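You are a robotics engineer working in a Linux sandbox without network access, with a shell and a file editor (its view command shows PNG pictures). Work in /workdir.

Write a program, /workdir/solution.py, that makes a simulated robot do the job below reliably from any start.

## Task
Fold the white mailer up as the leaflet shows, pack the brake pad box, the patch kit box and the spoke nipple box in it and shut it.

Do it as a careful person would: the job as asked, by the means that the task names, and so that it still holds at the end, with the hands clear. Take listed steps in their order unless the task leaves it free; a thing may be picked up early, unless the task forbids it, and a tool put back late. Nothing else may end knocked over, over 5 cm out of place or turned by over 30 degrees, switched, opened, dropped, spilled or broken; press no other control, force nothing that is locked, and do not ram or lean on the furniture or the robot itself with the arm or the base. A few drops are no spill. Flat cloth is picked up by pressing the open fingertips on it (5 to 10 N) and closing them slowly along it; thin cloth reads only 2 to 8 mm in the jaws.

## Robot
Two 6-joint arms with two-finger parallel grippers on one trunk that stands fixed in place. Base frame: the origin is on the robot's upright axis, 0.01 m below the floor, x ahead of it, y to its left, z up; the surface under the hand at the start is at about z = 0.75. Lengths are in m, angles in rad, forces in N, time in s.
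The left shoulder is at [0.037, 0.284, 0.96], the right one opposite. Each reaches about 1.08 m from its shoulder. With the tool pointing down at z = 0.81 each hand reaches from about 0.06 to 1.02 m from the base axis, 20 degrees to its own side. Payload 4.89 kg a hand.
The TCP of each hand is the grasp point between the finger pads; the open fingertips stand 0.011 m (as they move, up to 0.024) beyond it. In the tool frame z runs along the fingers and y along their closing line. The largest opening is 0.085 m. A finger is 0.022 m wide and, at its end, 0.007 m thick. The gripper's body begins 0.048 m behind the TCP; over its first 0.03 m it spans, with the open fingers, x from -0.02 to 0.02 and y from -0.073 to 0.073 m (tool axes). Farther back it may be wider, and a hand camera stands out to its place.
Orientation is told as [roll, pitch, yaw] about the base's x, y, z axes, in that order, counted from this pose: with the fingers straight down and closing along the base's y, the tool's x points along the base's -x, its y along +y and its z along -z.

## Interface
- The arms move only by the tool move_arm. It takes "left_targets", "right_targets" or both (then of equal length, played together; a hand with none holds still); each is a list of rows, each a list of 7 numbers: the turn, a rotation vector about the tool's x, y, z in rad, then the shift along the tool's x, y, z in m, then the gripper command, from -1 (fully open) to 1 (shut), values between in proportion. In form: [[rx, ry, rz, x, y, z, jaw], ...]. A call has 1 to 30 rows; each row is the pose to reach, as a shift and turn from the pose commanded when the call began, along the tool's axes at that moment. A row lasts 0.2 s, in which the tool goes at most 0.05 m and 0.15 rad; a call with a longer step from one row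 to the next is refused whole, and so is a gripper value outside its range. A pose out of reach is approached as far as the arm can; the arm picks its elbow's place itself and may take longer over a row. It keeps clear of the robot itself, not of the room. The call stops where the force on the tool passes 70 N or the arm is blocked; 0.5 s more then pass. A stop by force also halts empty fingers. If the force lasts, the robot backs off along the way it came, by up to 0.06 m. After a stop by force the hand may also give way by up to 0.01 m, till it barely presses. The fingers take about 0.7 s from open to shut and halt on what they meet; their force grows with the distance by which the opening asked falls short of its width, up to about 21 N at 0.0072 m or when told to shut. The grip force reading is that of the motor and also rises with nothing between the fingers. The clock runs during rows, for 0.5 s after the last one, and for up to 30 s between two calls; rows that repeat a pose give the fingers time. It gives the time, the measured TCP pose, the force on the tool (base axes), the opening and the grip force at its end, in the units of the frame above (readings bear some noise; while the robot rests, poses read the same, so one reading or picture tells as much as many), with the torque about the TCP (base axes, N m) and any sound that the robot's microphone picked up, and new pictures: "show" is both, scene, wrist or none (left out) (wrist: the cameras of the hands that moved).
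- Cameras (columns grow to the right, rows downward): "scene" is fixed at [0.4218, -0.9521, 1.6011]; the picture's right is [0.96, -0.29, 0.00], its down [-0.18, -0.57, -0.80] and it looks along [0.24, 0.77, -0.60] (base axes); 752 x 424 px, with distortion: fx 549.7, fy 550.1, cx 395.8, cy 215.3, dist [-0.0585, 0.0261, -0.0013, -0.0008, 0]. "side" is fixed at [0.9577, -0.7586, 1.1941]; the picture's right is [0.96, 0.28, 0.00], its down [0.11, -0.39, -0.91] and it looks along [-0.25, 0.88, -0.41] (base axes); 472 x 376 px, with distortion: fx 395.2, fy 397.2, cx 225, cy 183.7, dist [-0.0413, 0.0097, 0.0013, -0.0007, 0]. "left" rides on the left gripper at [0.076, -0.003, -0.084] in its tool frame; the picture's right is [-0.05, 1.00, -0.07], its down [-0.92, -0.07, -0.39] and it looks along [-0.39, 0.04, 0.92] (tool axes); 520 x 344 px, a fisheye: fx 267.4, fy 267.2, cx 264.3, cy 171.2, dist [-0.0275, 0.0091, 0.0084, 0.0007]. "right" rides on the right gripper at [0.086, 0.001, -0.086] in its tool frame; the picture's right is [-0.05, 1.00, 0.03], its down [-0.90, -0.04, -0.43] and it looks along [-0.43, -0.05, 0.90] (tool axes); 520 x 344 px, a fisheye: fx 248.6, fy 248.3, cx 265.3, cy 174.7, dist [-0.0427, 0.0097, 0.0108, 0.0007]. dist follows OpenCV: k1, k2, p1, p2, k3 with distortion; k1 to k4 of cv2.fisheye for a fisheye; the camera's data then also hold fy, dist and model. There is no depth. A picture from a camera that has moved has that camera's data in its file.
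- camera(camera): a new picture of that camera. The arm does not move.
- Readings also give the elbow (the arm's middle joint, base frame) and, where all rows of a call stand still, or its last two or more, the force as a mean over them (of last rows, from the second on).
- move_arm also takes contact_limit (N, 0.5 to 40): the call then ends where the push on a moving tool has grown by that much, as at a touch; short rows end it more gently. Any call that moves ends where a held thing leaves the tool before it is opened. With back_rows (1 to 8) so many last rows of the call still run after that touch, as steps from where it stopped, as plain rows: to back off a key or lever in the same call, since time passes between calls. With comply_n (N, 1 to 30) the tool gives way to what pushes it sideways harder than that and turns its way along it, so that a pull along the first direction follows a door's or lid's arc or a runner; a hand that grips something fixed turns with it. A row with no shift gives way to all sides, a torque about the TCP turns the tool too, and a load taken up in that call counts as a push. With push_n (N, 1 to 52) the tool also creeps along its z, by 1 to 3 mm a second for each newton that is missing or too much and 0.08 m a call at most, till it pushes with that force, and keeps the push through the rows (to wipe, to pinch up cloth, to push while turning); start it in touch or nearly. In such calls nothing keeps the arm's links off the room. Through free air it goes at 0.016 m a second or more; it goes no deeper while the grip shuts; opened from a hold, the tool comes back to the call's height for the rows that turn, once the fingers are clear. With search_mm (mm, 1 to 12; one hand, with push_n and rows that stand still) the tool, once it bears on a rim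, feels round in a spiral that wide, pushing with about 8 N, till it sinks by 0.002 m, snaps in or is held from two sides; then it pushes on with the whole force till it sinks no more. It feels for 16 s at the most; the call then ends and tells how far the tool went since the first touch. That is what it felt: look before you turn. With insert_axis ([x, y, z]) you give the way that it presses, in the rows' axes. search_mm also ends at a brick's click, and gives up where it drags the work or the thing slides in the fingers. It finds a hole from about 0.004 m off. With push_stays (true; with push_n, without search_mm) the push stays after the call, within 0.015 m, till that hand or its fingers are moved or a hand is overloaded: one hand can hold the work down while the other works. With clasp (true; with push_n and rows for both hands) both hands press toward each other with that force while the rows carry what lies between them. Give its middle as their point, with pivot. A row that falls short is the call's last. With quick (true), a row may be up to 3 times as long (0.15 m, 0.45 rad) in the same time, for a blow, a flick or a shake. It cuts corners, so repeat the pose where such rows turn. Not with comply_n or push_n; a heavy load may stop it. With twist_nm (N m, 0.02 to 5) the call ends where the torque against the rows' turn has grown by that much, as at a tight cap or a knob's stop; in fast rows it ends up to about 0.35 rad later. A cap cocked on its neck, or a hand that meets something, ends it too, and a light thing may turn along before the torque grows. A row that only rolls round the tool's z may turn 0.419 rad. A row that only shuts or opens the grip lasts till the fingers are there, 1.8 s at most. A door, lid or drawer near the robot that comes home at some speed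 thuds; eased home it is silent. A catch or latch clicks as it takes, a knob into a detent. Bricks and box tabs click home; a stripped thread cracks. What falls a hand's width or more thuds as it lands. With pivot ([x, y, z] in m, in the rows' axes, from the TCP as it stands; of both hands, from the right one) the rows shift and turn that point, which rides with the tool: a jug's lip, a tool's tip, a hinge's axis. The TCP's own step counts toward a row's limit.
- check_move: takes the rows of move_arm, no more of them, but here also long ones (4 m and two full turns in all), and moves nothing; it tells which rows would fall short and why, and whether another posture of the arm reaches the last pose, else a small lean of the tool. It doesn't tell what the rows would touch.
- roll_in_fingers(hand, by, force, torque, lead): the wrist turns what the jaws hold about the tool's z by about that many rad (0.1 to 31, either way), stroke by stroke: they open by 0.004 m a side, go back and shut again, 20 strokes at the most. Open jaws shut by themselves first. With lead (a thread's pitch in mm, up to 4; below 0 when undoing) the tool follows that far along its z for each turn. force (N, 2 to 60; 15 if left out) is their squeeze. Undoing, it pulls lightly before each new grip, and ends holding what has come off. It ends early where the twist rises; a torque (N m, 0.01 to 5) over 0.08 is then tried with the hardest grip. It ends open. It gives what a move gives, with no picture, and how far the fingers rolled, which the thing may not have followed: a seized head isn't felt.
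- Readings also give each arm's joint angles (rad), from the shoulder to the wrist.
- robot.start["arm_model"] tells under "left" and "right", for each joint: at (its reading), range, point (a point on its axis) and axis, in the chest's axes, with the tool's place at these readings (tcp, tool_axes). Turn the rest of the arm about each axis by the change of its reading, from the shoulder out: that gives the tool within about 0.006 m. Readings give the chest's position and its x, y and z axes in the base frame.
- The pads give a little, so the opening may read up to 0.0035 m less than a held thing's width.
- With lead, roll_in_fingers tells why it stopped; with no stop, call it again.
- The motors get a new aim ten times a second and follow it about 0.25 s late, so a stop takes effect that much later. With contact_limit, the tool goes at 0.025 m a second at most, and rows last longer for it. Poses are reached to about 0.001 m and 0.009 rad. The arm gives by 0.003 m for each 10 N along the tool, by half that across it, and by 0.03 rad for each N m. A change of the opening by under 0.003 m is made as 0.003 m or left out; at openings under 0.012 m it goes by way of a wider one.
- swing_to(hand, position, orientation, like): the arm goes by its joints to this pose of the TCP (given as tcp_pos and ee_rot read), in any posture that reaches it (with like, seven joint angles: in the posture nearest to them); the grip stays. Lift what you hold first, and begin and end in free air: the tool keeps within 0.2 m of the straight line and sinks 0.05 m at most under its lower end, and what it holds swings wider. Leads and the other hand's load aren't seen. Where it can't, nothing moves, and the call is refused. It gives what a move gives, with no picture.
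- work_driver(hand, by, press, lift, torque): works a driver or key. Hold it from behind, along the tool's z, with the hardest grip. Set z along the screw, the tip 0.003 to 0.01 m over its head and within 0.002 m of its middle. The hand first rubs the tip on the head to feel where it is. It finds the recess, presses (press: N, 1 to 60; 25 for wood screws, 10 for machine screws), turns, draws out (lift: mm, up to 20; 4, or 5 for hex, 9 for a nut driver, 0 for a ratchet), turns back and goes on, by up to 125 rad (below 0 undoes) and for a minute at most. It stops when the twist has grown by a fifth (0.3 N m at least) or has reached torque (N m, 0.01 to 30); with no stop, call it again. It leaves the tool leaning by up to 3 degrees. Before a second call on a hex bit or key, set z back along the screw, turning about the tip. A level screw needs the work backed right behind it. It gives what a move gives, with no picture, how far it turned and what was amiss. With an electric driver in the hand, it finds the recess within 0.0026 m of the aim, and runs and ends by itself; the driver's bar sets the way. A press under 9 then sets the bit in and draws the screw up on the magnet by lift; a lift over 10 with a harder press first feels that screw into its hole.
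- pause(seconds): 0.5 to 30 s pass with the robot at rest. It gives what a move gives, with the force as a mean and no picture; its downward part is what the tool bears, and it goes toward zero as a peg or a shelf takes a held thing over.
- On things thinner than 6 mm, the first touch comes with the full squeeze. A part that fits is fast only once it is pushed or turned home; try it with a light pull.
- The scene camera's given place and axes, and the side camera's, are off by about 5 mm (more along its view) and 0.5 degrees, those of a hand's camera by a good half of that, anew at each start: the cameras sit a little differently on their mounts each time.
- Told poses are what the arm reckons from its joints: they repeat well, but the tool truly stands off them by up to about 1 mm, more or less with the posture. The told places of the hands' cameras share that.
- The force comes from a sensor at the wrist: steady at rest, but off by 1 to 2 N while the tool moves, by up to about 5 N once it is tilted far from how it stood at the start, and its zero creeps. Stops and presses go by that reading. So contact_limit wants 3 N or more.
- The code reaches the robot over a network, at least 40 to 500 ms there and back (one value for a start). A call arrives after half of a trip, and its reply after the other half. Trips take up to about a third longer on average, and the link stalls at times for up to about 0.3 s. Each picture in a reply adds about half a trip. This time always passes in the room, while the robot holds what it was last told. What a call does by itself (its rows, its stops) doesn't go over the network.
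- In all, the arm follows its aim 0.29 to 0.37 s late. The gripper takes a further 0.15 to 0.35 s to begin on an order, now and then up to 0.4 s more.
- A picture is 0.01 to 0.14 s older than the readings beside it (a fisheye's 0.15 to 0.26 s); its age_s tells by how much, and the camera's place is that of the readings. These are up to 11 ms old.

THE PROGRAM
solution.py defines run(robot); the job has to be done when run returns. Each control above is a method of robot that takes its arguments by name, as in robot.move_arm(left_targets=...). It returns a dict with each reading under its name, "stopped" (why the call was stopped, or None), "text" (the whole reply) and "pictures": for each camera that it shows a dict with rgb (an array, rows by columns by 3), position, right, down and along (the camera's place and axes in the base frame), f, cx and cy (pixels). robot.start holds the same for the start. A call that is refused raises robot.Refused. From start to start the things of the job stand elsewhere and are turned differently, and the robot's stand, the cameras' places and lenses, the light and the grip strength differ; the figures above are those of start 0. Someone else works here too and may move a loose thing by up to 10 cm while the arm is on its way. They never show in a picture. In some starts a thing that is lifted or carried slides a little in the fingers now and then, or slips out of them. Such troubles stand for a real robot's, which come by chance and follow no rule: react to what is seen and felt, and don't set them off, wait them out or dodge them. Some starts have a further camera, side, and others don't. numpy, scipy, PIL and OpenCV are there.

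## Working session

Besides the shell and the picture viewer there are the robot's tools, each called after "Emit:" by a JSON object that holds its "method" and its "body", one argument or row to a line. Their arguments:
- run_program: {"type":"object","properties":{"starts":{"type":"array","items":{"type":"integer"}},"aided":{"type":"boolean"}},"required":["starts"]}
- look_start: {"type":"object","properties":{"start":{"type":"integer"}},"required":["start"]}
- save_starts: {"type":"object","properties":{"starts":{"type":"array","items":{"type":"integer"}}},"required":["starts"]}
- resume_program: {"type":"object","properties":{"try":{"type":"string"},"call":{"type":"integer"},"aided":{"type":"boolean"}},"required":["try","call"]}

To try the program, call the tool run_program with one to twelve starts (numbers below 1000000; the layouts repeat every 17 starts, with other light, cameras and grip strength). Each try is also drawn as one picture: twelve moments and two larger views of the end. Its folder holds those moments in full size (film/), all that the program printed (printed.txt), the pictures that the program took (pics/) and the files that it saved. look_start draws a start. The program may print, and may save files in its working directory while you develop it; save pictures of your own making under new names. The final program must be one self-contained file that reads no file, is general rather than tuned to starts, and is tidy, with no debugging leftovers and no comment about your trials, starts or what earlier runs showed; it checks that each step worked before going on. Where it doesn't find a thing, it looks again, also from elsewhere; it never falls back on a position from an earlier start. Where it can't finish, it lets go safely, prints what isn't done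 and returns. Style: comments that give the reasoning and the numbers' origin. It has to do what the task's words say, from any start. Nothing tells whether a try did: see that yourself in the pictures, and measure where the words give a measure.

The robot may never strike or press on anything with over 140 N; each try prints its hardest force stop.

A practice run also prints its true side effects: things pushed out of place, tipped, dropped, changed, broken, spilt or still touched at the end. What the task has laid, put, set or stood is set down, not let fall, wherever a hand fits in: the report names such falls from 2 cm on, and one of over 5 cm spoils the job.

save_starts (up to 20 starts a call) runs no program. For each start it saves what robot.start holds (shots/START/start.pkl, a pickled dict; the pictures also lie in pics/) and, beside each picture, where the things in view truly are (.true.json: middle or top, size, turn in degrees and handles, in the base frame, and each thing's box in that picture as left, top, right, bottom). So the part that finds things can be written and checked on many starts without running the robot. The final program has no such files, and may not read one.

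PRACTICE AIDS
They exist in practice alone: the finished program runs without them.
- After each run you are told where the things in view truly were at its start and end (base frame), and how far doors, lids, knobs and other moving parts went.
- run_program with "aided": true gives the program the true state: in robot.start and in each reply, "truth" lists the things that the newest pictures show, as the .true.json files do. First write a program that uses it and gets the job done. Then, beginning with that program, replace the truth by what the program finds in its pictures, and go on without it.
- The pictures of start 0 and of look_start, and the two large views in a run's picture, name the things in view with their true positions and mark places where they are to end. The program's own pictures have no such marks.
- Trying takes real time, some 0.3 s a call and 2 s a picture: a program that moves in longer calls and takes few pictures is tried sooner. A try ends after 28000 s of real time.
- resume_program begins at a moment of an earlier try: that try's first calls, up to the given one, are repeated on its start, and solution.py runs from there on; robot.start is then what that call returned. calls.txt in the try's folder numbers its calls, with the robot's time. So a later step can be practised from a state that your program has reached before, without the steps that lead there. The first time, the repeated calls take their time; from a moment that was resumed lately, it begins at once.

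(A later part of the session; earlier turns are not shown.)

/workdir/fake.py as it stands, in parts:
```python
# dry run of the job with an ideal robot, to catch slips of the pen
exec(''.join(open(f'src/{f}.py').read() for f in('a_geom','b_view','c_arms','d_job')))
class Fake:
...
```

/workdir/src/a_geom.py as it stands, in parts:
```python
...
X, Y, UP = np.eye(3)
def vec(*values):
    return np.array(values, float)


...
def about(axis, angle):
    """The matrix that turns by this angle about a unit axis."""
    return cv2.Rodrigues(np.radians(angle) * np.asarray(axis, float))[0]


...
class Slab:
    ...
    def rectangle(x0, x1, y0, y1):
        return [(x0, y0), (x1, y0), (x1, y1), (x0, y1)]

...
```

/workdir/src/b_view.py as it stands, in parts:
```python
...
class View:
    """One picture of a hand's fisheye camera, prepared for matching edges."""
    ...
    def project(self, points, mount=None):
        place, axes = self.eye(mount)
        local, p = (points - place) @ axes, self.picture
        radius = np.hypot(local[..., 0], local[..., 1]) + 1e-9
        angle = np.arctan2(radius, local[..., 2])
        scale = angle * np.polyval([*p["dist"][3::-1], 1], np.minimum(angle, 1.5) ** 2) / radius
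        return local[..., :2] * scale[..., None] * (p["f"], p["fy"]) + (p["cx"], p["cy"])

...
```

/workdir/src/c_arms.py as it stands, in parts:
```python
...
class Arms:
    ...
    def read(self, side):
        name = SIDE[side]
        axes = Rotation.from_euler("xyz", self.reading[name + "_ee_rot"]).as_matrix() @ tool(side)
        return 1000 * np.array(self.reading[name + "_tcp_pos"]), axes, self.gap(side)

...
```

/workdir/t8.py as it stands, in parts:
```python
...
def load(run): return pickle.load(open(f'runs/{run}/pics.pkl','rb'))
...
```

Emit:
{"method": "run_program", "body": {
  "starts": [6,12,10,0],
  "aided": true
}}

```text
start 6: the program ran to its end; ended at 349 s after 151 calls; force stops 0; side effects: none; picture: runs/043_start6/film.png
truly, at the start (base frame, m): white mailer middle [0.734, 0.07, 0.74], turned -107.0 degrees; brake pad box middle [0.689, 0.392, 0.747], turned -142.0 degrees; white mailer inside top [0.738, 0.069, 0.742], turned -107.0 degrees; patch kit box middle [0.754, -0.305, 0.747], turned -79.0 degrees; spoke nipple box middle [0.828, -0.284, 0.747], turned -69.0 degrees; white mailer front wall middle [0.649, 0.096, 0.74], turned to 0.0 degrees (shut 90.0, open 0.0); white mailer left front ear middle [0.684, 0.206, 0.74], turned to -0.0 degrees (shut 90.0, open 0.0); white mailer right front ear middle [0.617, -0.014, 0.74], turned to -0.0 degrees (shut 90.0, open 0.0); white mailer left outer wall middle [0.771, 0.191, 0.74], turned to -0.0 degrees (shut 90.0, open 0.0); white mailer left wall top middle [0.781, 0.225, 0.74], turned to 0.0 degrees (shut 90.0, open 0.0); white mailer right inner wall middle [0.677, -0.118, 0.74], turned to 0.0 degrees (shut 90.0, open 0.0); white mailer left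 inner wall middle [0.791, 0.259, 0.74], turned to 0.0 degrees (shut 90.0, open 0.0); white mailer right wall top middle [0.687, -0.085, 0.74], turned to 0.0 degrees (shut 90.0, open 0.0); white mailer right outer wall middle [0.698, -0.05, 0.74], turned to -0.0 degrees (shut 90.0, open 0.0); white mailer left back ear middle [0.852, 0.155, 0.74], turned to 0.0 degrees (shut 90.0, open 0.0); white mailer back wall middle [0.82, 0.045, 0.74], turned to -0.0 degrees (shut 90.0, open 0.0)
truly, at the end (base frame, m): white mailer middle [0.734, 0.07, 0.74], turned -107.0 degrees; brake pad box middle [0.688, 0.394, 0.747], turned -142.0 degrees; white mailer inside top [0.738, 0.069, 0.742], turned -107.0 degrees; patch kit box middle [0.754, -0.306, 0.747], turned -80.0 degrees; spoke nipple box middle [0.83, -0.284, 0.747], turned -69.0 degrees; white mailer left inner wall middle [0.791, 0.259, 0.74], turned to 0.0 degrees (shut 90.0, open 0.0); white mailer left front ear middle [0.684, 0.206, 0.74], turned to -0.0 degrees (shut 90.0, open 0.0); white mailer left wall top middle [0.781, 0.225, 0.74], turned to 0.0 degrees (shut 90.0, open 0.0); white mailer right lid wing middle [0.873, -0.082, 0.74], turned to 0.0 degrees (shut 90.0, open 0.0); white mailer left outer wall middle [0.771, 0.191, 0.74], turned to -0.0 degrees (shut 90.0, open 0.0); white mailer right back ear middle [0.785, -0.065, 0.74], turned to 0.0 degrees (shut 90.0, open 0.0); white mailer right inner wall middle [0.677, -0.118, 0.74], turned to 0.0 degrees (shut 90.0, open 0.0); white mailer right wall top middle [0.687, -0.085, 0.74], turned to 0.0 degrees (shut 90.0, open 0.0); white mailer right outer wall middle [0.698, -0.05, 0.74], turned to -0.0 degrees (shut 90.0, open 0.0); orange t-shirt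 middle [0.956, -0.531, 0.769], its own corners (two of the hem, then the upper outer ends) [[0.879, -0.509, 0.74], [0.944, -0.56, 0.743], [0.942, -0.617, 0.74], [0.903, -0.441, 0.74]], the middle of its top edge [1.054, -0.558, 0.748], 18% lying open; white mailer left back ear middle [0.852, 0.155, 0.74], turned to 0.0 degrees (shut 90.0, open 0.0)
truly, parts that move: white mailer front wall turns from 90 (shut) to 0 (open) degrees: 0 at the start, 0 to 0 on the way, 0 at the end; white mailer left front ear turns from 90 (shut) to 0 (open) degrees: -0 at the start, -0 to -0 on the way, -0 at the end; white mailer right front ear turns from 90 (shut) to 0 (open) degrees: -0 at the start, -0 to -0 on the way, -0 at the end; white mailer left outer wall turns from 90 (shut) to 0 (open) degrees: -0 at the start, -0 to -0 on the way, -0 at the end; white mailer left wall top turns from 90 (shut) to 0 (open) degrees: 0 at the start, 0 to 0 on the way, 0 at the end; white mailer right inner wall turns from 90 (shut) to 0 (open) degrees: 0 at the start, 0 to 0 on the way, 0 at the end; white mailer left inner wall turns from 90 (shut) to 0 (open) degrees: 0 at the start, 0 to 0 on the way, 0 at the end; white mailer right wall top turns from 90 (shut) to 0 (open) degrees: 0 at the start, 0 to 0 on the way, 0 at the end

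start 12: the program ran to its end; ended at 325 s after 168 calls; force stops 0; side effects: none; picture: runs/043_start12/film.png
truly, at the start (base frame, m): white mailer middle [0.605, -0.047, 0.75], turned -55.0 degrees; brake pad box middle [0.591, 0.289, 0.756], turned -69.0 degrees; white mailer inside top [0.608, -0.045, 0.752], turned -55.0 degrees; patch kit box middle [0.621, -0.3, 0.757], turned -94.0 degrees; spoke nipple box middle [0.767, -0.333, 0.757], turned -90.0 degrees; white mailer left inner wall middle [0.492, 0.115, 0.75], turned to 0.0 degrees (shut 90.0, open 0.0); white mailer left wall top middle [0.512, 0.086, 0.75], turned to 0.0 degrees (shut 90.0, open 0.0); white mailer left back ear middle [0.611, 0.097, 0.75], turned to 0.0 degrees (shut 90.0, open 0.0); white mailer left outer wall middle [0.533, 0.056, 0.75], turned to -0.0 degrees (shut 90.0, open 0.0); white mailer left lid wing middle [0.689, 0.141, 0.75], turned to 0.0 degrees (shut 90.0, open 0.0); white mailer right inner wall middle [0.717, -0.209, 0.75], turned to 0.0 degrees (shut 90.0, open 0.0); white mailer right front ear middle [0.598, -0.192, 0.75], turned to -0.0 degrees (shut 90.0, open 0.0); white mailer left front ear middle [0.467, -0.003, 0.75], turned to -0.0 degrees (shut 90.0, open 0.0); white mailer right wall top middle [0.697, -0.18, 0.75], turned to 0.0 degrees (shut 90.0, open 0.0); white mailer right outer wall middle [0.676, -0.151, 0.75], turned to -0.0 degrees (shut 90.0, open 0.0); white mailer back wall middle [0.678, 0.004, 0.75], turned to -0.0 degrees (shut 90.0, open 0.0)
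truly, at the end (base frame, m): white mailer middle [0.605, -0.047, 0.75], turned -55.0 degrees; brake pad box middle [0.592, 0.289, 0.756], turned -69.0 degrees; white mailer inside top [0.608, -0.045, 0.752], turned -55.0 degrees; patch kit box middle [0.621, -0.301, 0.757], turned -94.0 degrees; spoke nipple box middle [0.778, -0.411, 0.757], turned -90.0 degrees; white mailer left lid wing middle [0.689, 0.141, 0.75], turned to 0.0 degrees (shut 90.0, open 0.0); orange t-shirt middle [0.888, -0.579, 0.779], its own corners (two of the hem, then the upper outer ends) [[0.809, -0.562, 0.751], [0.878, -0.608, 0.754], [0.88, -0.665, 0.75], [0.828, -0.493, 0.75]], the middle of its top edge [0.987, -0.599, 0.758], 18% lying open; white mailer left back ear middle [0.611, 0.097, 0.75], turned to 0.0 degrees (shut 90.0, open 0.0); white mailer left inner wall middle [0.492, 0.115, 0.75], turned to 0.0 degrees (shut 90.0, open 0.0); white mailer right inner wall middle [0.717, -0.209, 0.75], turned to 0.0 degrees (shut 90.0, open 0.0); white mailer left wall top middle [0.512, 0.086, 0.75], turned to 0.0 degrees (shut 90.0, open 0.0); white mailer left outer wall middle [0.533, 0.056, 0.75], turned to -0.0 degrees (shut 90.0, open 0.0); white mailer right wall top middle [0.697, -0.18, 0.75], turned to 0.0 degrees (shut 90.0, open 0.0); white mailer right outer wall middle [0.676, -0.151, 0.75], turned to -0.0 degrees (shut 90.0, open 0.0); white mailer lid middle [0.75, 0.053, 0.75], turned to -0.0 degrees (shut 90.0, open 0.0); white mailer right front ear middle [0.598, -0.192, 0.75], turned to -0.0 degrees (shut 90.0, open 0.0)
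truly, parts that move: white mailer left inner wall turns from 90 (shut) to 0 (open) degrees: 0 at the start, 0 to 0 on the way, 0 at the end; white mailer left wall top turns from 90 (shut) to 0 (open) degrees: 0 at the start, 0 to 0 on the way, 0 at the end; white mailer left back ear turns from 90 (shut) to 0 (open) degrees: 0 at the start, 0 to 0 on the way, 0 at the end; white mailer left outer wall turns from 90 (shut) to 0 (open) degrees: -0 at the start, -0 to -0 on the way, -0 at the end; white mailer left lid wing turns from 90 (shut) to 0 (open) degrees: 0 at the start, 0 to 0 on the way, 0 at the end; white mailer right inner wall turns from 90 (shut) to 0 (open) degrees: 0 at the start, 0 to 0 on the way, 0 at the end; white mailer right front ear turns from 90 (shut) to 0 (open) degrees: -0 at the start, -0 to -0 on the way, -0 at the end; white mailer left front ear turns from 90 (shut) to 0 (open) degrees: -0 at the start, -0 to -0 on the way, -0 at the end

start 10: the program ran to its end; ended at 325 s after 170 calls; force stops 0; side effects: none; picture: runs/043_start10/film.png
truly, at the start (base frame, m): white mailer middle [0.377, 0.022, 0.742], turned -54.0 degrees; brake pad box middle [0.361, 0.431, 0.749], turned -29.0 degrees; white mailer inside top [0.38, 0.024, 0.744], turned -54.0 degrees; patch kit box middle [0.435, -0.257, 0.749], turned -90.0 degrees; spoke nipple box middle [0.528, -0.222, 0.749], turned -95.0 degrees; white mailer tuck flap middle [0.588, 0.174, 0.742], turned to -0.0 degrees (shut 90.0, open 0.0); white mailer left lid wing middle [0.458, 0.211, 0.742], turned to 0.0 degrees (shut 90.0, open 0.0); white mailer lid middle [0.52, 0.125, 0.742], turned to -0.0 degrees (shut 90.0, open 0.0); orange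 t-shirt middle [0.664, -0.486, 0.771], its own corners (two of the hem, then the upper outer ends) [[0.586, -0.468, 0.742], [0.654, -0.515, 0.745], [0.655, -0.572, 0.742], [0.606, -0.399, 0.742]], the middle of its top edge [0.763, -0.507, 0.75], 18% lying open; white mailer left back ear middle [0.381, 0.167, 0.742], turned to 0.0 degrees (shut 90.0, open 0.0); white mailer back wall middle [0.449, 0.074, 0.742], turned to -0.0 degrees (shut 90.0, open 0.0); white mailer right lid wing middle [0.582, 0.04, 0.742], turned to 0.0 degrees (shut 90.0, open 0.0); white mailer right inner wall middle [0.492, -0.138, 0.742], turned to 0.0 degrees (shut 90.0, open 0.0); white mailer right wall top middle [0.472, -0.109, 0.742], turned to 0.0 degrees (shut 90.0, open 0.0); white mailer right back ear middle [0.515, -0.02, 0.742], turned to 0.0 degrees (shut 90.0, open 0.0); mailer leaflet middle [0.832, 0.045, 0.873], turned -102.0 degrees
truly, at the end (base frame, m): white mailer middle [0.377, 0.022, 0.742], turned -54.0 degrees; brake pad box middle [0.36, 0.431, 0.749], turned -30.0 degrees; white mailer inside top [0.38, 0.024, 0.744], turned -54.0 degrees; patch kit box middle [0.434, -0.258, 0.749], turned -90.0 degrees; spoke nipple box middle [0.527, -0.222, 0.749], turned -96.0 degrees; white mailer right inner wall middle [0.492, -0.138, 0.742], turned to 0.0 degrees (shut 90.0, open 0.0); white mailer right wall top middle [0.472, -0.109, 0.742], turned to 0.0 degrees (shut 90.0, open 0.0); white mailer right outer wall middle [0.451, -0.08, 0.742], turned to -0.0 degrees (shut 90.0, open 0.0); white mailer right front ear middle [0.373, -0.123, 0.742], turned to -0.0 degrees (shut 90.0, open 0.0); white mailer right back ear middle [0.515, -0.02, 0.742], turned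 to 0.0 degrees (shut 90.0, open 0.0); white mailer left lid wing middle [0.458, 0.211, 0.742], turned to 0.0 degrees (shut 90.0, open 0.0); white mailer left back ear middle [0.381, 0.167, 0.742], turned to 0.0 degrees (shut 90.0, open 0.0); white mailer left inner wall middle [0.261, 0.182, 0.742], turned to 0.0 degrees (shut 90.0, open 0.0); white mailer right lid wing middle [0.582, 0.04, 0.742], turned to 0.0 degrees (shut 90.0, open 0.0); orange t-shirt middle [0.664, -0.486, 0.771], its own corners (two of the hem, then the upper outer ends) [[0.586, -0.468, 0.742], [0.654, -0.515, 0.745], [0.655, -0.572, 0.742], [0.606, -0.399, 0.742]], the middle of its top edge [0.763, -0.507, 0.75], 18% lying open; white mailer left wall top middle [0.282, 0.153, 0.742], turned to -0.0 degrees (shut 90.0, open 0.0)
truly, parts that move: white mailer tuck flap turns from 90 (shut) to 0 (open) degrees: -0 at the start, -0 to -0 on the way, -0 at the end; white mailer left lid wing turns from 90 (shut) to 0 (open) degrees: 0 at the start, 0 to 0 on the way, 0 at the end; white mailer lid turns from 90 (shut) to 0 (open) degrees: -0 at the start, -0 to -0 on the way, -0 at the end; white mailer left back ear turns from 90 (shut) to 0 (open) degrees: 0 at the start, 0 to 0 on the way, 0 at the end; white mailer back wall turns from 90 (shut) to 0 (open) degrees: -0 at the start, -0 to -0 on the way, -0 at the end; white mailer right lid wing turns from 90 (shut) to 0 (open) degrees: 0 at the start, 0 to 0 on the way, 0 at the end; white mailer right inner wall turns from 90 (shut) to 0 (open) degrees: 0 at the start, 0 to 0 on the way, 0 at the end; white mailer right wall top turns from 90 (shut) to 0 (open) degrees: 0 at the start, 0 to 0 on the way, 0 at the end

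start 0: the program ran to its end; ended at 330 s after 183 calls; force stops 0; side effects: none; picture: runs/043_start0/film.png
truly, at the start (base frame, m): white mailer middle [0.609, 0.014, 0.751], turned -75.0 degrees; brake pad box middle [0.556, 0.347, 0.758], turned 41.0 degrees; white mailer inside top [0.613, 0.015, 0.753], turned -75.0 degrees; patch kit box middle [0.716, -0.285, 0.757], turned -100.0 degrees; spoke nipple box middle [0.855, -0.164, 0.758], turned -88.0 degrees; white mailer left wall top middle [0.568, 0.171, 0.751], turned to 0.0 degrees (shut 90.0, open 0.0); white mailer left inner wall middle [0.559, 0.205, 0.751], turned to 0.0 degrees (shut 90.0, open 0.0); white mailer left outer wall middle [0.577, 0.136, 0.751], turned to -0.0 degrees (shut 90.0, open 0.0); white mailer left back ear middle [0.665, 0.148, 0.751], turned to 0.0 degrees (shut 90.0, open 0.0); white mailer left front ear middle [0.495, 0.103, 0.751], turned to -0.0 degrees (shut 90.0, open 0.0); white mailer left lid wing middle [0.753, 0.162, 0.751], turned to 0.0 degrees (shut 90.0, open 0.0); white mailer back wall middle [0.695, 0.037, 0.751], turned to -0.0 degrees (shut 90.0, open 0.0); white mailer front wall middle [0.523, -0.008, 0.751], turned to -0.0 degrees (shut 90.0, open 0.0); white mailer right inner wall middle [0.659, -0.176, 0.751], turned to 0.0 degrees (shut 90.0, open 0.0); white mailer lid middle [0.78, 0.059, 0.751], turned to -0.0 degrees (shut 90.0, open 0.0); white mailer right wall top middle [0.65, -0.142, 0.751], turned to 0.0 degrees (shut 90.0, open 0.0)
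truly, at the end (base frame, m): white mailer middle [0.609, 0.014, 0.751], turned -75.0 degrees; brake pad box middle [0.556, 0.347, 0.758], turned 41.0 degrees; white mailer inside top [0.613, 0.015, 0.753], turned -75.0 degrees; patch kit box middle [0.718, -0.288, 0.757], turned -100.0 degrees; spoke nipple box middle [0.855, -0.165, 0.758], turned -88.0 degrees; white mailer right lid wing middle [0.807, -0.044, 0.751], turned to 0.0 degrees (shut 90.0, open 0.0); white mailer left inner wall middle [0.559, 0.205, 0.751], turned to 0.0 degrees (shut 90.0, open 0.0); white mailer right back ear middle [0.723, -0.075, 0.751], turned to 0.0 degrees (shut 90.0, open 0.0); white mailer left wall top middle [0.568, 0.171, 0.751], turned to 0.0 degrees (shut 90.0, open 0.0); white mailer right inner wall middle [0.659, -0.176, 0.751], turned to 0.0 degrees (shut 90.0, open 0.0); white mailer right wall top middle [0.65, -0.142, 0.751], turned to 0.0 degrees (shut 90.0, open 0.0); white mailer left outer wall middle [0.577, 0.136, 0.751], turned to -0.0 degrees (shut 90.0, open 0.0); white mailer right outer wall middle [0.641, -0.108, 0.751], turned to -0.0 degrees (shut 90.0, open 0.0); white mailer left back ear middle [0.665, 0.148, 0.751], turned to 0.0 degrees (shut 90.0, open 0.0); white mailer lid middle [0.78, 0.059, 0.751], turned to -0.0 degrees (shut 90.0, open 0.0); white mailer left front ear middle [0.495, 0.103, 0.751], turned to -0.0 degrees (shut 90.0, open 0.0)
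truly, parts that move: white mailer left wall top turns from 90 (shut) to 0 (open) degrees: 0 at the start, 0 to 0 on the way, 0 at the end; white mailer left inner wall turns from 90 (shut) to 0 (open) degrees: 0 at the start, 0 to 0 on the way, 0 at the end; white mailer left outer wall turns from 90 (shut) to 0 (open) degrees: -0 at the start, -0 to -0 on the way, -0 at the end; white mailer left back ear turns from 90 (shut) to 0 (open) degrees: 0 at the start, 0 to 0 on the way, 0 at the end; white mailer left front ear turns from 90 (shut) to 0 (open) degrees: -0 at the start, -0 to -0 on the way, -0 at the end; white mailer left lid wing turns from 90 (shut) to 0 (open) degrees: 0 at the start, 0 to 0 on the way, 0 at the end; white mailer back wall turns from 90 (shut) to 0 (open) degrees: -0 at the start, -0 to -0 on the way, -0 at the end; white mailer front wall turns from 90 (shut) to 0 (open) degrees: -0 at the start, -0 to -0 on the way, -0 at the end
```

```bash
cd /workdir && for r in runs/043*; do echo == $r; grep PROBE $r/log.txt | sed 's/  */ /g' | cut -c7-200; cat $r/printed.txt; done
```

```text
== runs/043_start0
brake 0.1 0.1 0.9 0.1 1.6 2.1 -1.07>-0.1 push 3.7 z4.6 wt1.6 slip[-0.2 -0.8 -0.5] tilt0 f2.3 
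brake 0.3 0.0 0.0 1.5 1.8 1.6 1.6 2.2 -1.73>-0.1 wt1.7 slip[-0.4 -0. 1. ] tilt0 f2.6 
brake 0.0 0.8 0.0 0.0 1.5 1.7 2.1 -1.44>-0.1 wt1.1 slip[ -0.7 -0.3 -14.6] tilt0 f0.1 
brake 0.4 0.1 0.1 1.3 1.8 2.0 -1.21>-0.1 wt1.5 slip[-0.1 -0.5 -0.1] tilt0 f1.9 
patch 0.0 0.8 0.3 1.9 1.5 2.7 -1.27>0.4 push 3.8 z5.9 wt0.7 slip[ 0.5 -0.3 0.3] tilt0 f1.6 
patch 0.1 0.1 0.0 1.3 1.7 2.3 -1.06>-0.4 wt0.7 slip[0.2 0. 0.2] tilt0 f1.8 
patch 0.3 0.5 0.1 1.7 1.7 2.0 -1.27>-0.4 wt1.0 slip[0.1 0.1 0. ] tilt0 f2.0 
patch 0.4 0.1 1.5 1.5 1.3 1.5 2.2 -1.57>0.4 wt0.7 slip[-0.4 -0.3 0.8] tilt0 f2.7 
spoke 0.0 0.4 0.0 0.2 1.7 1.9 2.1 -1.32>0.0 push 3.6 z5.8 wt1.1 slip[ 0.1 -0.3 0.2] tilt0 f2.4 
spoke 0.8 0.4 1.9 1.9 1.7 2.1 -1.33>0.0 wt0.8 slip[0.6 0.3 0.3] tilt0 f2.0 
spoke 0.1 0.1 0.1 2.2 -0.77>0.0 wt1.0 slip[ 0.2 -0.1 0.1] tilt0 f1.4 
spoke 0.0 0.8 0.0 0.9 2.1 -0.87>0.3 wt1.1 slip[-0.5 0.2 0. ] tilt0 f1.7 
== runs/043_start10
brake 0.0 0.1 0.0 1.1 1.0 3.0 -1.07>-0.9 push 5.7 z5.4 wt0.3 slip[ 0.4 -0.4 0. ] tilt0 f3.0 
brake 0.1 0.2 0.2 2.0 -0.73>-0.6 wt0.3 slip[-0.9 0. -0.4] tilt0 f2.1 
brake 0.1 0.1 0.2 1.8 0.7 3.4 -1.19>-0.9 wt0.6 slip[0.1 0.7 0.3] tilt0 f3.2 
brake 0.1 0.2 0.0 1.8 1.0 1.0 3.0 -1.46>-0.9 wt0.5 slip[-0.2 -0.2 0.1] tilt0 f3.2 
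patch 1.6 1.3 0.5 2.8 -0.77>-0.2 push 2.4 z5.5 wt1.7 slip[ 0.3 0. -0.1] tilt0 f2.4 
patch 0.1 0.1 1.8 1.3 3.2 -0.81>-0.7 wt1.0 slip[-0.5 -0.9 -0.3] tilt0 f3.5 
patch 0.8 0.8 1.9 1.2 2.7 -1.02>-0.2 wt1.9 slip[ 0.6 0.6 -0.2] tilt0 f3.6 
patch 0.5 0.3 2.4 -0.57>-0.2 wt1.5 slip[-1.2 -0.4 -0.1] tilt0 f2.6 
spoke 0.0 0.1 1.8 1.0 3.7 -0.82>-0.3 push 5.5 z5.5 wt1.7 slip[0. 0.2 0.1] tilt0 f3.2 
spoke 0.2 1.6 1.3 4.4 -0.83>-0.3 wt1.7 slip[0.1 0.3 0.3] tilt0 f2.6 
spoke 0.5 0.0 1.9 1.1 3.1 -1.02>-0.3 wt1.6 slip[-0.6 -0. 0.3] tilt0 f3.1 
spoke 0.1 0.1 1.4 1.3 4.1 -0.87>-0.3 wt1.5 slip[ 0.3 -0.6 0.4] tilt0 f3.1 
== runs/043_start12
brake 0.1 0.0 0.0 0.0 2.5 -0.82>-0.5 push 4.5 z5.7 wt1.7 slip[-0.2 -0.1 -0.7] tilt0 f2.1 
brake 0.1 0.1 0.9 1.0 0.5 2.9 -1.23>-0.5 wt1.1 slip[ 0.3 -0.1 0.5] tilt0 f3.5 
brake 0.1 0.0 0.1 1.9 1.3 4.2 -1.19>-0.5 wt1.3 slip[ 0.3 -0.5 0.1] tilt0 f3.8 
brake 0.0 0.0 1.9 0.6 0.1 3.5 -1.21>-0.8 wt1.8 slip[ 0.2 -0.2 -0.3] tilt0 f4.1 
patch 0.0 0.2 3.9 -0.52>0.2 push 4.0 z5.1 wt0.8 slip[ 0.1 0.2 -0.3] tilt0 f3.1 
patch 0.0 0.8 0.8 0.6 0.0 3.7 -1.06>-0.7 wt1.0 slip[-0.2 -0.1 0.4] tilt0 f3.7 
patch 0.0 1.8 1.5 0.1 3.3 -1.02>-0.1 wt0.6 slip[-0.4 0.1 -0.5] tilt0 f3.8 
patch 0.0 0.0 1.8 1.1 4.0 -1.07>-0.1 wt0.8 slip[0.5 0.2 0.8] tilt0 f4.2 
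spoke 0.0 0.0 1.2 0.7 0.2 4.7 -1.07>-0.6 push 4.7 z5.8 wt0.4 slip[ 0.5 -0.3 0.1] tilt0 f4.6 
spoke 0.0 0.0 2.0 -0.58>-0.1 wt0.9 slip[ 0.3 -0.8 0.1] tilt0 f1.6 
spoke 0.0 0.5 0.2 0.2 3.0 -1.02>-0.1 wt-0.1 slip[ 1.2 -0.1 -0.2] tilt0 f3.3 
spoke 0.0 0.2 2.1 -0.37>-0.1 wt0.4 slip[0.1 0.5 0. ] tilt0 f2.2 
== runs/043_start6
brake 0.1 0.1 0.3 1.6 0.9 0.8 4.0 -1.32>-0.5 push 4.4 z5.3 wt1.2 slip[-0.6 -0.5 0.4] tilt0 f4.4 
brake 0.5 0.1 1.9 1.2 1.1 3.6 -1.23>-0.5 wt0.7 slip[-0.1 0.3 0. ] tilt0 f3.0 
brake 0.1 0.0 0.4 1.6 1.6 3.8 -1.19>-0.5 wt0.9 slip[-0.1 0.1 -0.4] tilt0 f3.8 
brake 0.6 0.1 0.0 2.2 -0.71>-0.5 wt0.9 slip[-0.3 -0.8 -0.6] tilt0 f2.2 
patch 1.3 0.3 3.4 -0.52>-0.2 push 5.3 z5.4 wt0.6 slip[0. 0. 0.] tilt0 f3.8 
patch 1.6 0.9 0.9 3.8 -0.56>-0.2 wt1.1 slip[-0.2 0.4 0.1] tilt0 f3.9 
patch 1.8 1.3 4.0 -0.52>-0.2 wt0.5 slip[-0.4 -0.7 0.2] tilt0 f4.4 
patch 2.0 -0.07>0.5 wt0.9 slip[0.3 0. 0.1] tilt0 f2.1 
spoke 1.2 0.4 0.5 5.3 -0.57>0.0 push 3.7 z6.4 wt1.2 slip[0.2 0. 0.3] tilt0 f4.4 
spoke 3.9 -0.08>0.9 wt0.4 slip[0.1 0.5 0.6] tilt0 f3.2 
spoke 0.2 3.7 -0.27>0.0 wt0.9 slip[-0.3 0.2 0. ] tilt0 f3.6 
spoke 2.0 0.13>0.3 wt1.4 slip[-0.6 -0.4 0.4] tilt0 f2.2 
```

```bash
cd /workdir
grep -n "STOP\|VISION" runs/036_start7/log.txt | sed 's/  */ /g' | cut -c1-260; W=230 ./lg 036_start7 340 | tail -42
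```

```text
33:[42|88] lift_edge:809 r[-132.6 -30.6 -0.1] F[-0. -0.4 3.3] g0.0/38 STOP stopped in row 4 (right hand): the force on the tool passed its limit at 88 N (the readings are from after the stop); the commande
55:[64|130] lift_edge:809 r[-131.9 -29.9 0.1] F[-0.2 0.2 0.6] g0.0/43 STOP stopped in row 4 (right hand): the force on the tool passed its limit at 81 N (the readings are from after the stop); the commande
240: LOOK 251 roll:1041 2s q0.33 rO=89 rT=92 rI=96 B=90 Lid=-7 d[-0.7 -1.1 0. ] ERR[-0.3 -0.7 -0.3] lfE:92/90 rI:96/86 VISIONFAIL
262: SPOT 276 brake [ 5. 48.6 -0.5 82.7 35.4] ERR[ 3.5 -0.2 0.1 6.7 -2.6] VISIONOFF
326:[347|758] park:642 l[ 34.2 111.9 150.7] F[-0.4 4.8 -2.1] g56.4/0 F=89 Lid=-5 lW=90 white=[13 19 19]2/4 brake=[16 74 27]-1/4 patch=[ 18 -11 31]7/4 spoke=[-7 35 27]-1/4 STOP stopped in row 2 (right hand): the force on the tool passed its limit at 70 N (the r
[340] bend_wing:1273 l[50.6 92.1 115.7] F[0. -0.5 -2.1] g30.0/0 lW=42 
[341] bend_wing:1274 l[10.6 130.8 149.4] F[0.4 -0.5 -1.8] g30.0/0 
[342] bend_wing:1275 l[72.4 126.1 113.4] F[-0.7 0.4 -1.9] g42.8/0 
[343] bend_wing:1276 l[47.4 86. 115.8] F[-0.4 2.3 -2.3] g42.8/0 lW=95 brake=[3 52 12]-0/0 patch=[5 -55 13]-0/0 
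[344] bend_wing:1278 l[56.3 45. 114.7] F[-1.6 1.6 -2.2] g15.1/1 lW=164 
[345] bend_wing:1280 l[43.4 44.6 115.8] F[-0.5 1.3 -2.5] g42.8/0 lW=135 
[346] bend_wing:1281 l[35.9 105.4 149.1] F[-21.2 -53.7 -19.9] g49.9/53 F=86 Lid=-21 lW=124 lT=88 rT=88 rI=91 white=[15 27 30]14/16 brake=[-10 83 27]16/16 patch=[20 -20 47]15/16 spoke=[1 33 35]16/16 
[347] park:642 l[34.2 111.9 150.7] F[-0.4 4.8 -2.1] g56.4/0 F=89 Lid=-5 lW=90 white=[13 19 19]2/4 brake=[16 74 27]-1/4 patch=[18 -11 31]7/4 spoke=[-7 35 27]-1/4 STOP stopped in row 2 (right hand): the force on the tool passed its 
[348] withdraw:1357 l[32.1 109.8 152.4] F[-1.3 2.5 -1.6] g71.2/0 Lid=-8 lI=92 white=[12 18 21]2/3 brake=[16 74 29]-1/3 patch=[18 -12 33]6/3 spoke=[-8 34 29]-1/3 
[350] withdraw:1357 r[-47.6 -4.7 55.3] F[-1. 2.4 -1.3] g18.0/0 white=[10 18 2]3/0 brake=[14 74 11]-0/0 patch=[16 -12 12]7/0 spoke=[-9 34 11]-0/0 
```

```bash
cd /workdir && sed -n 809p runs/036_start7/solution.py; W=150 ./lg 036_start7 34 100 | grep -v "pin:\|let_go"
```

```text
        arms.move(s, [arms.pose(s, 6 * push)], step=3, hold=2)
[37] lift_front:843 r[-129.7 -70.1 189.9] F[-1.2 -0.4 -0.1] g0.0/38 
[38] lift_edge:788 r[-118.5 -29.8 70.2] F[-0.8 0.1 0.7] g0.0/39 
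[39] lift_edge:789 r[-136.5 -30.3 10.2] F[-1. -0.1 0.4] g0.0/38 
[40] lift_edge:792 r[-136.9 -29.7 0.1] F[-0.8 0.1 -0.2] g0.0/38 TOUCH
[41] lift_edge:798 r[-136.7 -30.5 -0.2] F[-2.2 -0.3 5.7] g0.0/38 
[42] lift_edge:809 r[-132.6 -30.6 -0.1] F[-0. -0.4 3.3] g0.0/38 STOP stopped in row 4 (right hand): the force on the tool passed its limit at 88 N (th
[43] bear_on:807 r[-130.3 -30.2 0.1] F[-3.8 0.2 0.7] g0.0/44 
[44] bear_on:807 r[-127.5 -29.9 0.1] F[-2.5 0.2 0.6] g0.0/44 white=[6 0 2]1/0 
[45] bear_on:807 r[-124.5 -29.9 0.1] F[-2.9 -0.8 0.1] g0.0/44 white=[8 0 2]1/0 
[46] bear_on:807 r[-120.9 -29.2 0.1] F[-0.9 0.2 -0.3] g0.0/38 white=[12 0 2]1/0 
[47] bear_on:807 r[-118.2 -29.1 0.1] F[-1.8 -0.2 -0.3] g0.0/43 white=[15 0 2]1/0 
[48] bear_on:807 r[-114.9 -28.9 0.2] F[-2.1 -0.1 0.6] g0.0/43 white=[18 0 2]1/0 
[49] lift_edge:812 r[-114.8 -29.5 1.7] F[-0.4 -0.1 -0.3] g0.0/39 
[50] lift_edge:822 r[-54.5 -29.2 58.4] F[-0.7 0.6 0.5] g0.0/38 
[51] lift_edge:823 r[-92.1 -29. 45. ] F[-0.4 0.3 0.2] g0.0/38 
[52] lift_edge:825 r[-102.1 -29.4 91.8] F[-0.3 0.3 0. ] g0.0/39 
 LOOK 55 lift_front:846 0s q0.56 F=2 d[15.4 8.3 -0.2] ERR[-0.5 -1.3 -0.5] 
[59] lift_front:843 r[-129.9 -70.2 190.4] F[-0.2 -0.1 -0.1] g0.0/43 
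[60] lift_edge:788 r[-117.8 -29.5 69.9] F[-0.3 0.2 -0.2] g0.0/44 
[61] lift_edge:789 r[-136.8 -30.4 9.6] F[-1.2 -0.4 0.2] g0.0/44 
[62] lift_edge:792 r[-137.4 -29.2 0.2] F[-0.9 0.3 -0.1] g0.0/43 TOUCH
[63] lift_edge:798 r[-137.4 -29.7 0.2] F[-0.9 1. 2.3] g0.0/44 
[64] lift_edge:809 r[-131.9 -29.9 0.1] F[-0.2 0.2 0.6] g0.0/43 STOP stopped in row 4 (right hand): the force on the tool passed its limit at 81 N (the
[65] bear_on:807 r[-129.4 -29.6 -0.1] F[-2.6 0. -0.5] g0.0/44 white=[4 -1 2]1/0 
[66] bear_on:807 r[-126.5 -30.7 0.2] F[-1.2 0.3 0.1] g0.0/43 B=32 white=[6 0 2]1/0 
[67] bear_on:807 r[-123.2 -30.6 -0.1] F[-2.9 0. 0.2] g0.0/44 white=[9 -1 2]1/0 
[68] bear_on:807 r[-120.7 -30.3 -0. ] F[-2.8 0.2 0. ] g0.0/43 white=[12 0 2]1/0 
[69] bear_on:807 r[-117.7 -30.2 -0.1] F[-2.6 -0.3 0.1] g0.0/43 white=[15 -1 2]1/0 
[70] bear_on:807 r[-114.4 -30. 0.1] F[-2.6 0.2 1. ] g0.0/44 white=[19 -1 2]1/0 
[71] lift_edge:812 r[-114.6 -29.9 1.8] F[-1.5 0.7 0.2] g0.0/43 
[72] lift_edge:822 r[-55.2 -30. 57.5] F[-1.3 0.9 0.1] g0.0/43 
[73] lift_edge:823 r[-92. -29.8 44.5] F[0.1 0.2 0.1] g0.0/44 
[74] lift_edge:825 r[-102. -30.2 91.2] F[-1.4 -0.1 -0.5] g0.0/43 
 LOOK 77 lift_front:846 0s q0.56 F=2 d[16.1 7.7 -0.1] ERR[-0.5 -1.3 -0.5] 
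[81] lift_front:843 r[-129.8 -69.7 188.9] F[-0.6 0. 0. ] g0.0/42 
[82] lift_edge:788 r[-118.1 -29.6 70.9] F[-1.2 0.5 0.3] g0.0/42 
[83] lift_edge:789 r[-136.2 -30.3 10.1] F[-1.2 -0.3 -0.3] g0.0/43 
[84] lift_edge:792 r[-137.3 -30.4 0.2] F[-0.3 0.4 0.2] g0.0/43 TOUCH
[85] lift_edge:798 r[-137.3 -30.3 0.2] F[0.6 -0.2 2.5] g0.0/43 
[86] lift_edge:809 r[-131.5 -30.3 0.1] F[-2.8 -0. 4.5] g0.0/44 
[87] bear_on:807 r[-131.3 -30.2 0.1] F[-8.3 -1.7 5. ] g0.0/44 
[88] bear_on:807 r[-129.5 -30.5 0.1] F[-12.1 -0.9 6.9] g0.0/44 white=[4 0 2]1/0 
[89] bear_on:807 r[-127.6 -30.2 -0.1] F[-14.7 -1.4 6.4] g0.0/44 
[90] bear_on:807 r[-126.4 -30.5 -0.1] F[-21.2 -0.3 8. ] g0.0/44 white=[6 -1 2]1/0 
[91] bear_on:807 r[-125.4 -30.4 0.1] F[-21.6 -0.9 8.1] g0.0/44 
[92] lift_edge:812 r[-124.8 -30.5 3.5] F[-18.7 0.1 0.2] g0.0/44 F=3 white=[8 -1 2]-0/0 
[93] lift_edge:822 r[-61.7 -30.4 58.6] F[-4.3 0.1 2.1] g0.0/44 F=90 
[94] lift_edge:823 r[-96.9 -30.6 45.5] F[-2. 0. 1.6] g0.0/44 F=58 
[95] lift_edge:825 r[-106.2 -30.2 91.7] F[-1.1 0.5 -0.3] g0.0/43 F=45 white=[6 -1 2]-0/0 
 LOOK 98 lift_front:846 0s q0.48 F=45 d[1.6 1.8 -0.5] ERR[-0. -1.6 -0.5] 
```

```bash
cd /workdir && grep -H "passed its limit" runs/02[7-9]*/log.txt runs/03*/log.txt runs/04*/log.txt | sed 's/  */ /g; s/runs.//; s/.log.txt//; s/STOP stopped in//; s/the force on the tool passed its limit//; s/(the readings.*//' | cut -c1-170; for s in 0 4 6 9 10 12 13; do echo "== $s: $(grep -c 'lift_edge:822' runs/036_start$s/log.txt) lifts: $(grep -E 'LOOK.*(lift_back|lift_front|lift:)' runs/036_start$s/log.txt | awk '{print $6}' | tr '\n' ' ')"; done;  grep -E 'LOOK.*(lift_back|lift_front|lift:)' runs/036_start7/log.txt | awk '{print $6}' | tr '\n' ' '
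```

```text
032_start9:[75|191] hold_front:717 r[-56.3 -23.2 37.7] F[-0.6 -1.1 1.9] g2.9/57 B=85 white=[ 0 -2 3]-0/0 STOP  a
032_start9:[98|240] park:638 r[ -39.8 -199.8 189.8] F[-0.9 -0.1 1.6] g85.2/0 white=[0 2 3]-0/0 STOP  a
036_start7:[42|88] lift_edge:809 r[-132.6 -30.6 -0.1] F[-0. -0.4 3.3] g0.0/38  row 4 (right hand):  at 88 N 
036_start7:[64|130] lift_edge:809 r[-131.9 -29.9 0.1] F[-0.2 0.2 0.6] g0.0/43  row 4 (right hand):  at 81 N 
036_start7:[347|758] park:642 l[ 34.2 111.9 150.7] F[-0.4 4.8 -2.1] g56.4/0 F=89 Lid=-5 lW=90 white=[13 19 19]2/4 brake=[16 74 27]-1/4 patch=[ 18 -11 31]7/4 spoke=[-7 35 
== 0: 4 lifts: B=32 F=46 rO=38 lO=39 
== 4: 4 lifts: B=34 F=45 rO=40 lO=39 
== 6: 5 lifts: B=33 F=3 F=46 rO=41 lO=40 
== 9: 4 lifts: B=33 F=46 rO=39 lO=40 
== 10: 4 lifts: B=31 F=46 rO=39 lO=39 
== 12: 4 lifts: B=32 F=48 rO=40 lO=40 
== 13: 5 lifts: B=34 F=0 F=44 rO=39 lO=40 
B=33 F=2 F=2 F=45 rO=39 lO=39 
```

```bash
cd /workdir && for s in 6 13 0 4; do echo "== $s"; W=120 ./lg 036_start$s 33 56 | grep -v "let_go\|:78[89]\|:82[35]\|:843" | head -16; done; grep -n "pin:" runs/036_start7/log.txt | sed 's/  */ /g' | head -12 | cut -c1-130
```

```text
== 6
 LOOK 34 lift_back:839 0s q0.53 B=33 Lid=2 d[0. 0.3 0. ] ERR[0.3 -0.6 -0. ] 
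[35] pin:745 l[10.2 -30.6 68.6] F[1.5 -0.9 2.2] g0.0/72 
[36] pin:746 l[9.4 -30. 8.9] F[2. -1.4 2.2] g0.0/72 
[37] pin:747 l[9.7 -30. 8.3] F[-6.9 -2.6 30.2] g0.0/81 
[41] lift_edge:792 r[-136.9 -29.9 0. ] F[-0.4 0.5 2.7] g0.0/72 TOUCH
[42] lift_edge:809 r[-132.5 -29.6 -0.1] F[-4.4 0.5 2.3] g0.0/81 
[43] bear_on:807 r[-130.6 -29.7 -0.1] F[-8. 0.1 2.9] g0.0/81 white=[2 1 1]-0/0 
[44] bear_on:807 r[-129.6 -29.8 0. ] F[-9.6 0. 3.6] g0.0/80 
[45] bear_on:807 r[-128.1 -29.5 0.1] F[-12.3 -1.4 3.4] g0.0/81 white=[5 1 1]-0/0 
[46] bear_on:807 r[-127.9 -29.5 0.1] F[-13.2 0.3 3.2] g0.0/81 
[47] lift_edge:812 r[-127.2 -29.9 1.2] F[-10.5 1.1 -1.1] g0.0/80 
[48] bear_on:807 r[-127.2 -29.9 1.3] F[-11.8 -1.4 -0.2] g0.0/81 
[49] lift_edge:822 r[-62. -29.8 60.4] F[-0.5 -0.3 0.6] g0.0/72 F=4 white=[7 2 1]1/0 
 LOOK 54 lift_front:846 0s q0.54 F=3 d[4.4 -0.6 0.6] ERR[0.1 -0.6 0. ] 
[55] pin:745 l[9.1 -30.4 68.3] F[1.8 -1.3 2.1] g0.0/72 
[56] pin:746 l[10.1 -29.1 9.7] F[2.1 -1.1 2.6] g0.0/72 
== 13
[34] pin:745 r[9.9 30.7 69.2] F[0.3 0.9 -0.1] g0.0/36 
[35] pin:746 r[9.9 29.9 8.9] F[0.4 1.3 0.5] g0.0/36 
[36] pin:747 r[9.9 29.9 8. ] F[-4.2 -2.6 30.5] g0.0/35 
[40] lift_edge:792 l[-136.9 29.5 0.3] F[0.5 -0.1 0.6] g0.0/32 TOUCH
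[41] lift_edge:798 l[-136.9 29.9 0.3] F[0.5 -1.3 2.7] g0.0/32 
[42] lift_edge:809 l[-131.8 30.5 0.1] F[-3.6 0.1 3.8] g0.0/35 
[43] bear_on:807 l[-131.7 30.5 0.2] F[-10.5 1.7 6.5] g0.0/35 
[44] bear_on:807 l[-130. 30.4 0.5] F[-12. 1.8 6.5] g0.0/35 white=[2 0 2]-0/0 
[45] bear_on:807 l[-129.9 30.4 0.5] F[-13.7 3. 7.1] g0.0/35 
[46] bear_on:807 l[-128.2 30.4 0.4] F[-13.5 1.3 6.7] g0.0/35 white=[4 0 2]-0/0 
[47] bear_on:807 l[-128.2 30.4 0.4] F[-13.5 1.1 6.6] g0.0/35 
[48] bear_on:807 l[-128.2 30.4 0.5] F[-17.1 1. 7.5] g0.0/35 
[49] lift_edge:812 l[-126.8 30.7 2.9] F[-11.8 2.3 -0.4] g0.0/35 F=2 
[50] lift_edge:822 l[-62.5 29.5 60.3] F[0.7 0.3 0.1] g0.0/32 white=[7 0 2]-0/0 
 LOOK 55 lift_front:846 0s q0.53 F=0 d[5. -1.1 -0.3] ERR[-0.2 0.7 -0.1] 
[56] pin:745 r[8.9 30.5 69.7] F[0.5 0.5 0.1] g0.0/36 
== 0
[34] pin:745 r[8.8 30.3 69. ] F[-1.1 0.1 -0.9] g0.0/16 
[35] pin:746 r[11. 29.8 9.1] F[-1. 0.1 0.2] g0.0/11 
[36] pin:747 r[11.4 29.9 8.6] F[-8.1 -1.2 30.8] g0.0/11 
[40] lift_edge:792 l[-136.8 29.8 -1.1] F[-0. 0.2 0.3] g0.0/16 
[41] lift_edge:798 l[-137.6 29.8 -2. ] F[0.1 0.5 0.4] g0.0/16 
[42] lift_edge:798 l[-137. 29.2 -2.6] F[0.1 0.2 0.1] g0.0/16 
[43] lift_edge:798 l[-136.6 29.9 -3.7] F[0.2 0.4 0.2] g0.0/16 
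[44] lift_edge:798 l[-137.3 30. -4.4] F[0.3 0. 0.1] g0.0/17 
[45] lift_edge:809 l[-131.6 29.8 -4.7] F[-2.8 -0.1 0.3] g0.0/11 
[46] bear_on:807 l[-130.3 30.1 -4.7] F[-4.9 0.1 0.2] g0.0/11 white=[2 0 2]0/0 
[47] bear_on:807 l[-128.1 30.3 -4.8] F[-9.3 0.5 1.8] g0.0/12 white=[4 -1 2]-1/0 
[48] bear_on:807 l[-126.9 29.9 -4.9] F[-10.3 1.8 1.2] g0.0/11 
[49] bear_on:807 l[-126.5 30.2 -4.9] F[-11.8 -0.5 1. ] g0.0/11 white=[6 -1 2]-1/0 
[50] lift_edge:812 l[-126.3 30.3 -3.7] F[-11. 0.7 -0.9] g0.0/11 
[51] bear_on:807 l[-125.8 30.3 -3.8] F[-13.1 0.3 -0.8] g0.0/11 
[52] lift_edge:822 l[-61.6 29.3 56.5] F[-3.7 -1.4 1. ] g0.0/11 F=90 
== 4
[34] pin:745 l[10.3 -30.3 68.4] F[0.9 -1.2 -0.5] g0.0/47 
[35] pin:746 l[9.8 -29.7 9.6] F[2.1 -1.4 0.5] g0.0/46 
[36] pin:747 l[9.6 -29.7 8.5] F[-5.8 -0.4 29.9] g0.0/48 
[40] lift_edge:792 r[-137.2 -29.8 -0.2] F[-0.1 -0.6 0.7] g0.0/45 TOUCH
[41] lift_edge:798 r[-137.3 -29.8 -0.2] F[1.2 -0.7 3. ] g0.0/45 
[42] lift_edge:809 r[-132.2 -30.1 0.1] F[-3.5 -2.2 4.2] g0.0/48 
[43] bear_on:807 r[-132.1 -30.1 0.2] F[-11.9 -0.6 5.2] g0.0/48 
[44] bear_on:807 r[-130.5 -30.2 0. ] F[-11.5 -1.7 4.7] g0.0/48 white=[3 0 2]0/0 
[45] bear_on:807 r[-129.5 -30.4 0.1] F[-13.5 -1.6 5.5] g0.0/48 
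[46] bear_on:807 r[-129.5 -30.4 0.1] F[-13.4 -1.4 5.5] g0.0/48 
[47] bear_on:807 r[-129.4 -30.4 0.2] F[-15.9 -0.9 6.1] g0.0/48 
[48] lift_edge:812 r[-128.4 -30.5 3. ] F[-13. -2.1 0. ] g0.0/47 F=3 
[49] lift_edge:822 r[-64.5 -30.2 59.6] F[-3.2 -0.6 1.3] g0.0/48 F=90 white=[5 1 2]0/0 
 LOOK 54 lift_front:846 0s q0.49 F=45 d[3.7 -1. 0.6] ERR[-0.1 -0.7 0. ] 
[55] pin:745 l[-0.3 190.1 67.9] F[0.5 -1. 0. ] g85.1/0 
[56] pin:746 l[0.2 190.1 7.1] F[0.8 -0.7 1.7] g85.1/0 
9:[18|39] pin:745 l[-20.4 -24.4 68.7] F[-0.3 -0.1 -1.7] g0.0/43 
10:[19|40] pin:746 l[-19.1 -24.6 8.9] F[-0.2 0.1 -0.4] g0.0/44 
11:[20|42] pin:747 l[-18.9 -24.9 8.4] F[-1.6 6. 29.8] g0.0/44 
25:[34|73] pin:745 l[ 10.7 -30.3 69.6] F[-0.6 -0.1 -2. ] g0.0/43 
26:[35|75] pin:746 l[ 9.6 -30.1 9. ] F[-0.3 -0.4 -0.7] g0.0/44 
27:[36|77] pin:747 l[ 9.5 -30.2 8.6] F[-2.2 5. 29.3] g0.0/44 
47:[56|115] pin:745 l[ 10.3 -29.7 69.2] F[-0.4 0.3 -1.8] g0.0/43 
48:[57|116] pin:746 l[ 9.2 -30.4 9. ] F[-0.5 -0. -1.3] g0.0/43 
49:[58|118] pin:747 l[ 9. -31. 8.4] F[-1.9 5.7 29.6] g0.0/43 white=[ 1 -1 2]1/0 
69:[78|156] pin:745 l[ 10.9 -29.4 68.8] F[-0.5 0.2 -1.8] g0.0/43 
70:[79|157] pin:746 l[ 10.1 -30.7 9. ] F[-0.3 -0.1 -1.6] g0.0/44 
71:[80|159] pin:747 l[ 10.5 -31.6 8.4] F[-2.4 3. 29.7] g0.0/44 
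```

```bash
cd /workdir && cat t8.py | head -30; cat > t15.py <<'EOF'
# rectified strip round the front edge of the flat blank, for several runs
import sys,pickle,numpy as np,cv2
exec(''.join(open(f'src/{f}.py').read() for f in('a_geom','b_view')))
out=[]
for r in sys.argv[1:]:
    P=pickle.load(open(f'runs/{r}/pics.pkl','rb')); p=[q for q in P if 'fit' in q][0]; m=p['fit']; v=View(p['pic'],p['hand'],p['mount'],[])
    xs,ys=np.meshgrid(np.arange(-70,-190,-1.),np.arange(150,-150,-1.),indexing='ij'); pts=np.dstack([xs,ys,0*xs])@about(UP,m['yaw']).T+vec(m['x'],m['y'],m['z'])
    im=cv2.remap(v.rgb,v.project(pts).astype(np.float32),None,cv2.INTER_LINEAR); s=p['hand']
    cv2.rectangle(im,(150-s*30-7,56),(150-s*30+7,78),(255,0,0),1); cv2.putText(im,r[4:],(2,115),0,.4,(255,255,0)); out.append(im)
out+=[0*out[0]]*(-len(out)%3)
cv2.imwrite('v/a.png',np.vstack([np.hstack(out[i:i+3]) for i in range(0,len(out),3)])[...,::-1])
EOF
python3 t15.py 036_start0 036_start4 036_start6 036_start7 036_start9 036_start10 036_start12 036_start13 032_start14 031_start1 031_start2 031_start3
```

```text
from dv import *
def load(run): return pickle.load(open(f'runs/{run}/pics.pkl','rb'))
def V(p): return View(p['pic'],p['hand'],p['mount'],p['blocks'])
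if __name__=='__main__':
    ims=[]
    for run,n in (('031_start1',27),('031_start1',63),('031_start2',30),('031_start3',36)):
        p=[p for p in load(run) if p['n']==n][0]; v=V(p)
        z=p['mailer']['z']+(85 if n==36 else 0)
        f=find_carton(v,p['white'],'brake pad box',lambda _:z); print(f,p['white'])
        ims.append(draw(v,f and carton_parts(f),1.3,(0,255,0)))
    sheet(ims,2)Traceback (most recent call last):
  File "/workdir/t15.py", line 6, in <module>
    P=pickle.load(open(f'runs/{r}/pics.pkl','rb')); p=[q for q in P if 'fit' in q][0]; m=p['fit']; v=View(p['pic'],p['hand'],p['mount'],[])
                                                      ~~~~~~~~~~~~~~~~~~~~~~~~~~~~^^^
IndexError: list index out of range
```

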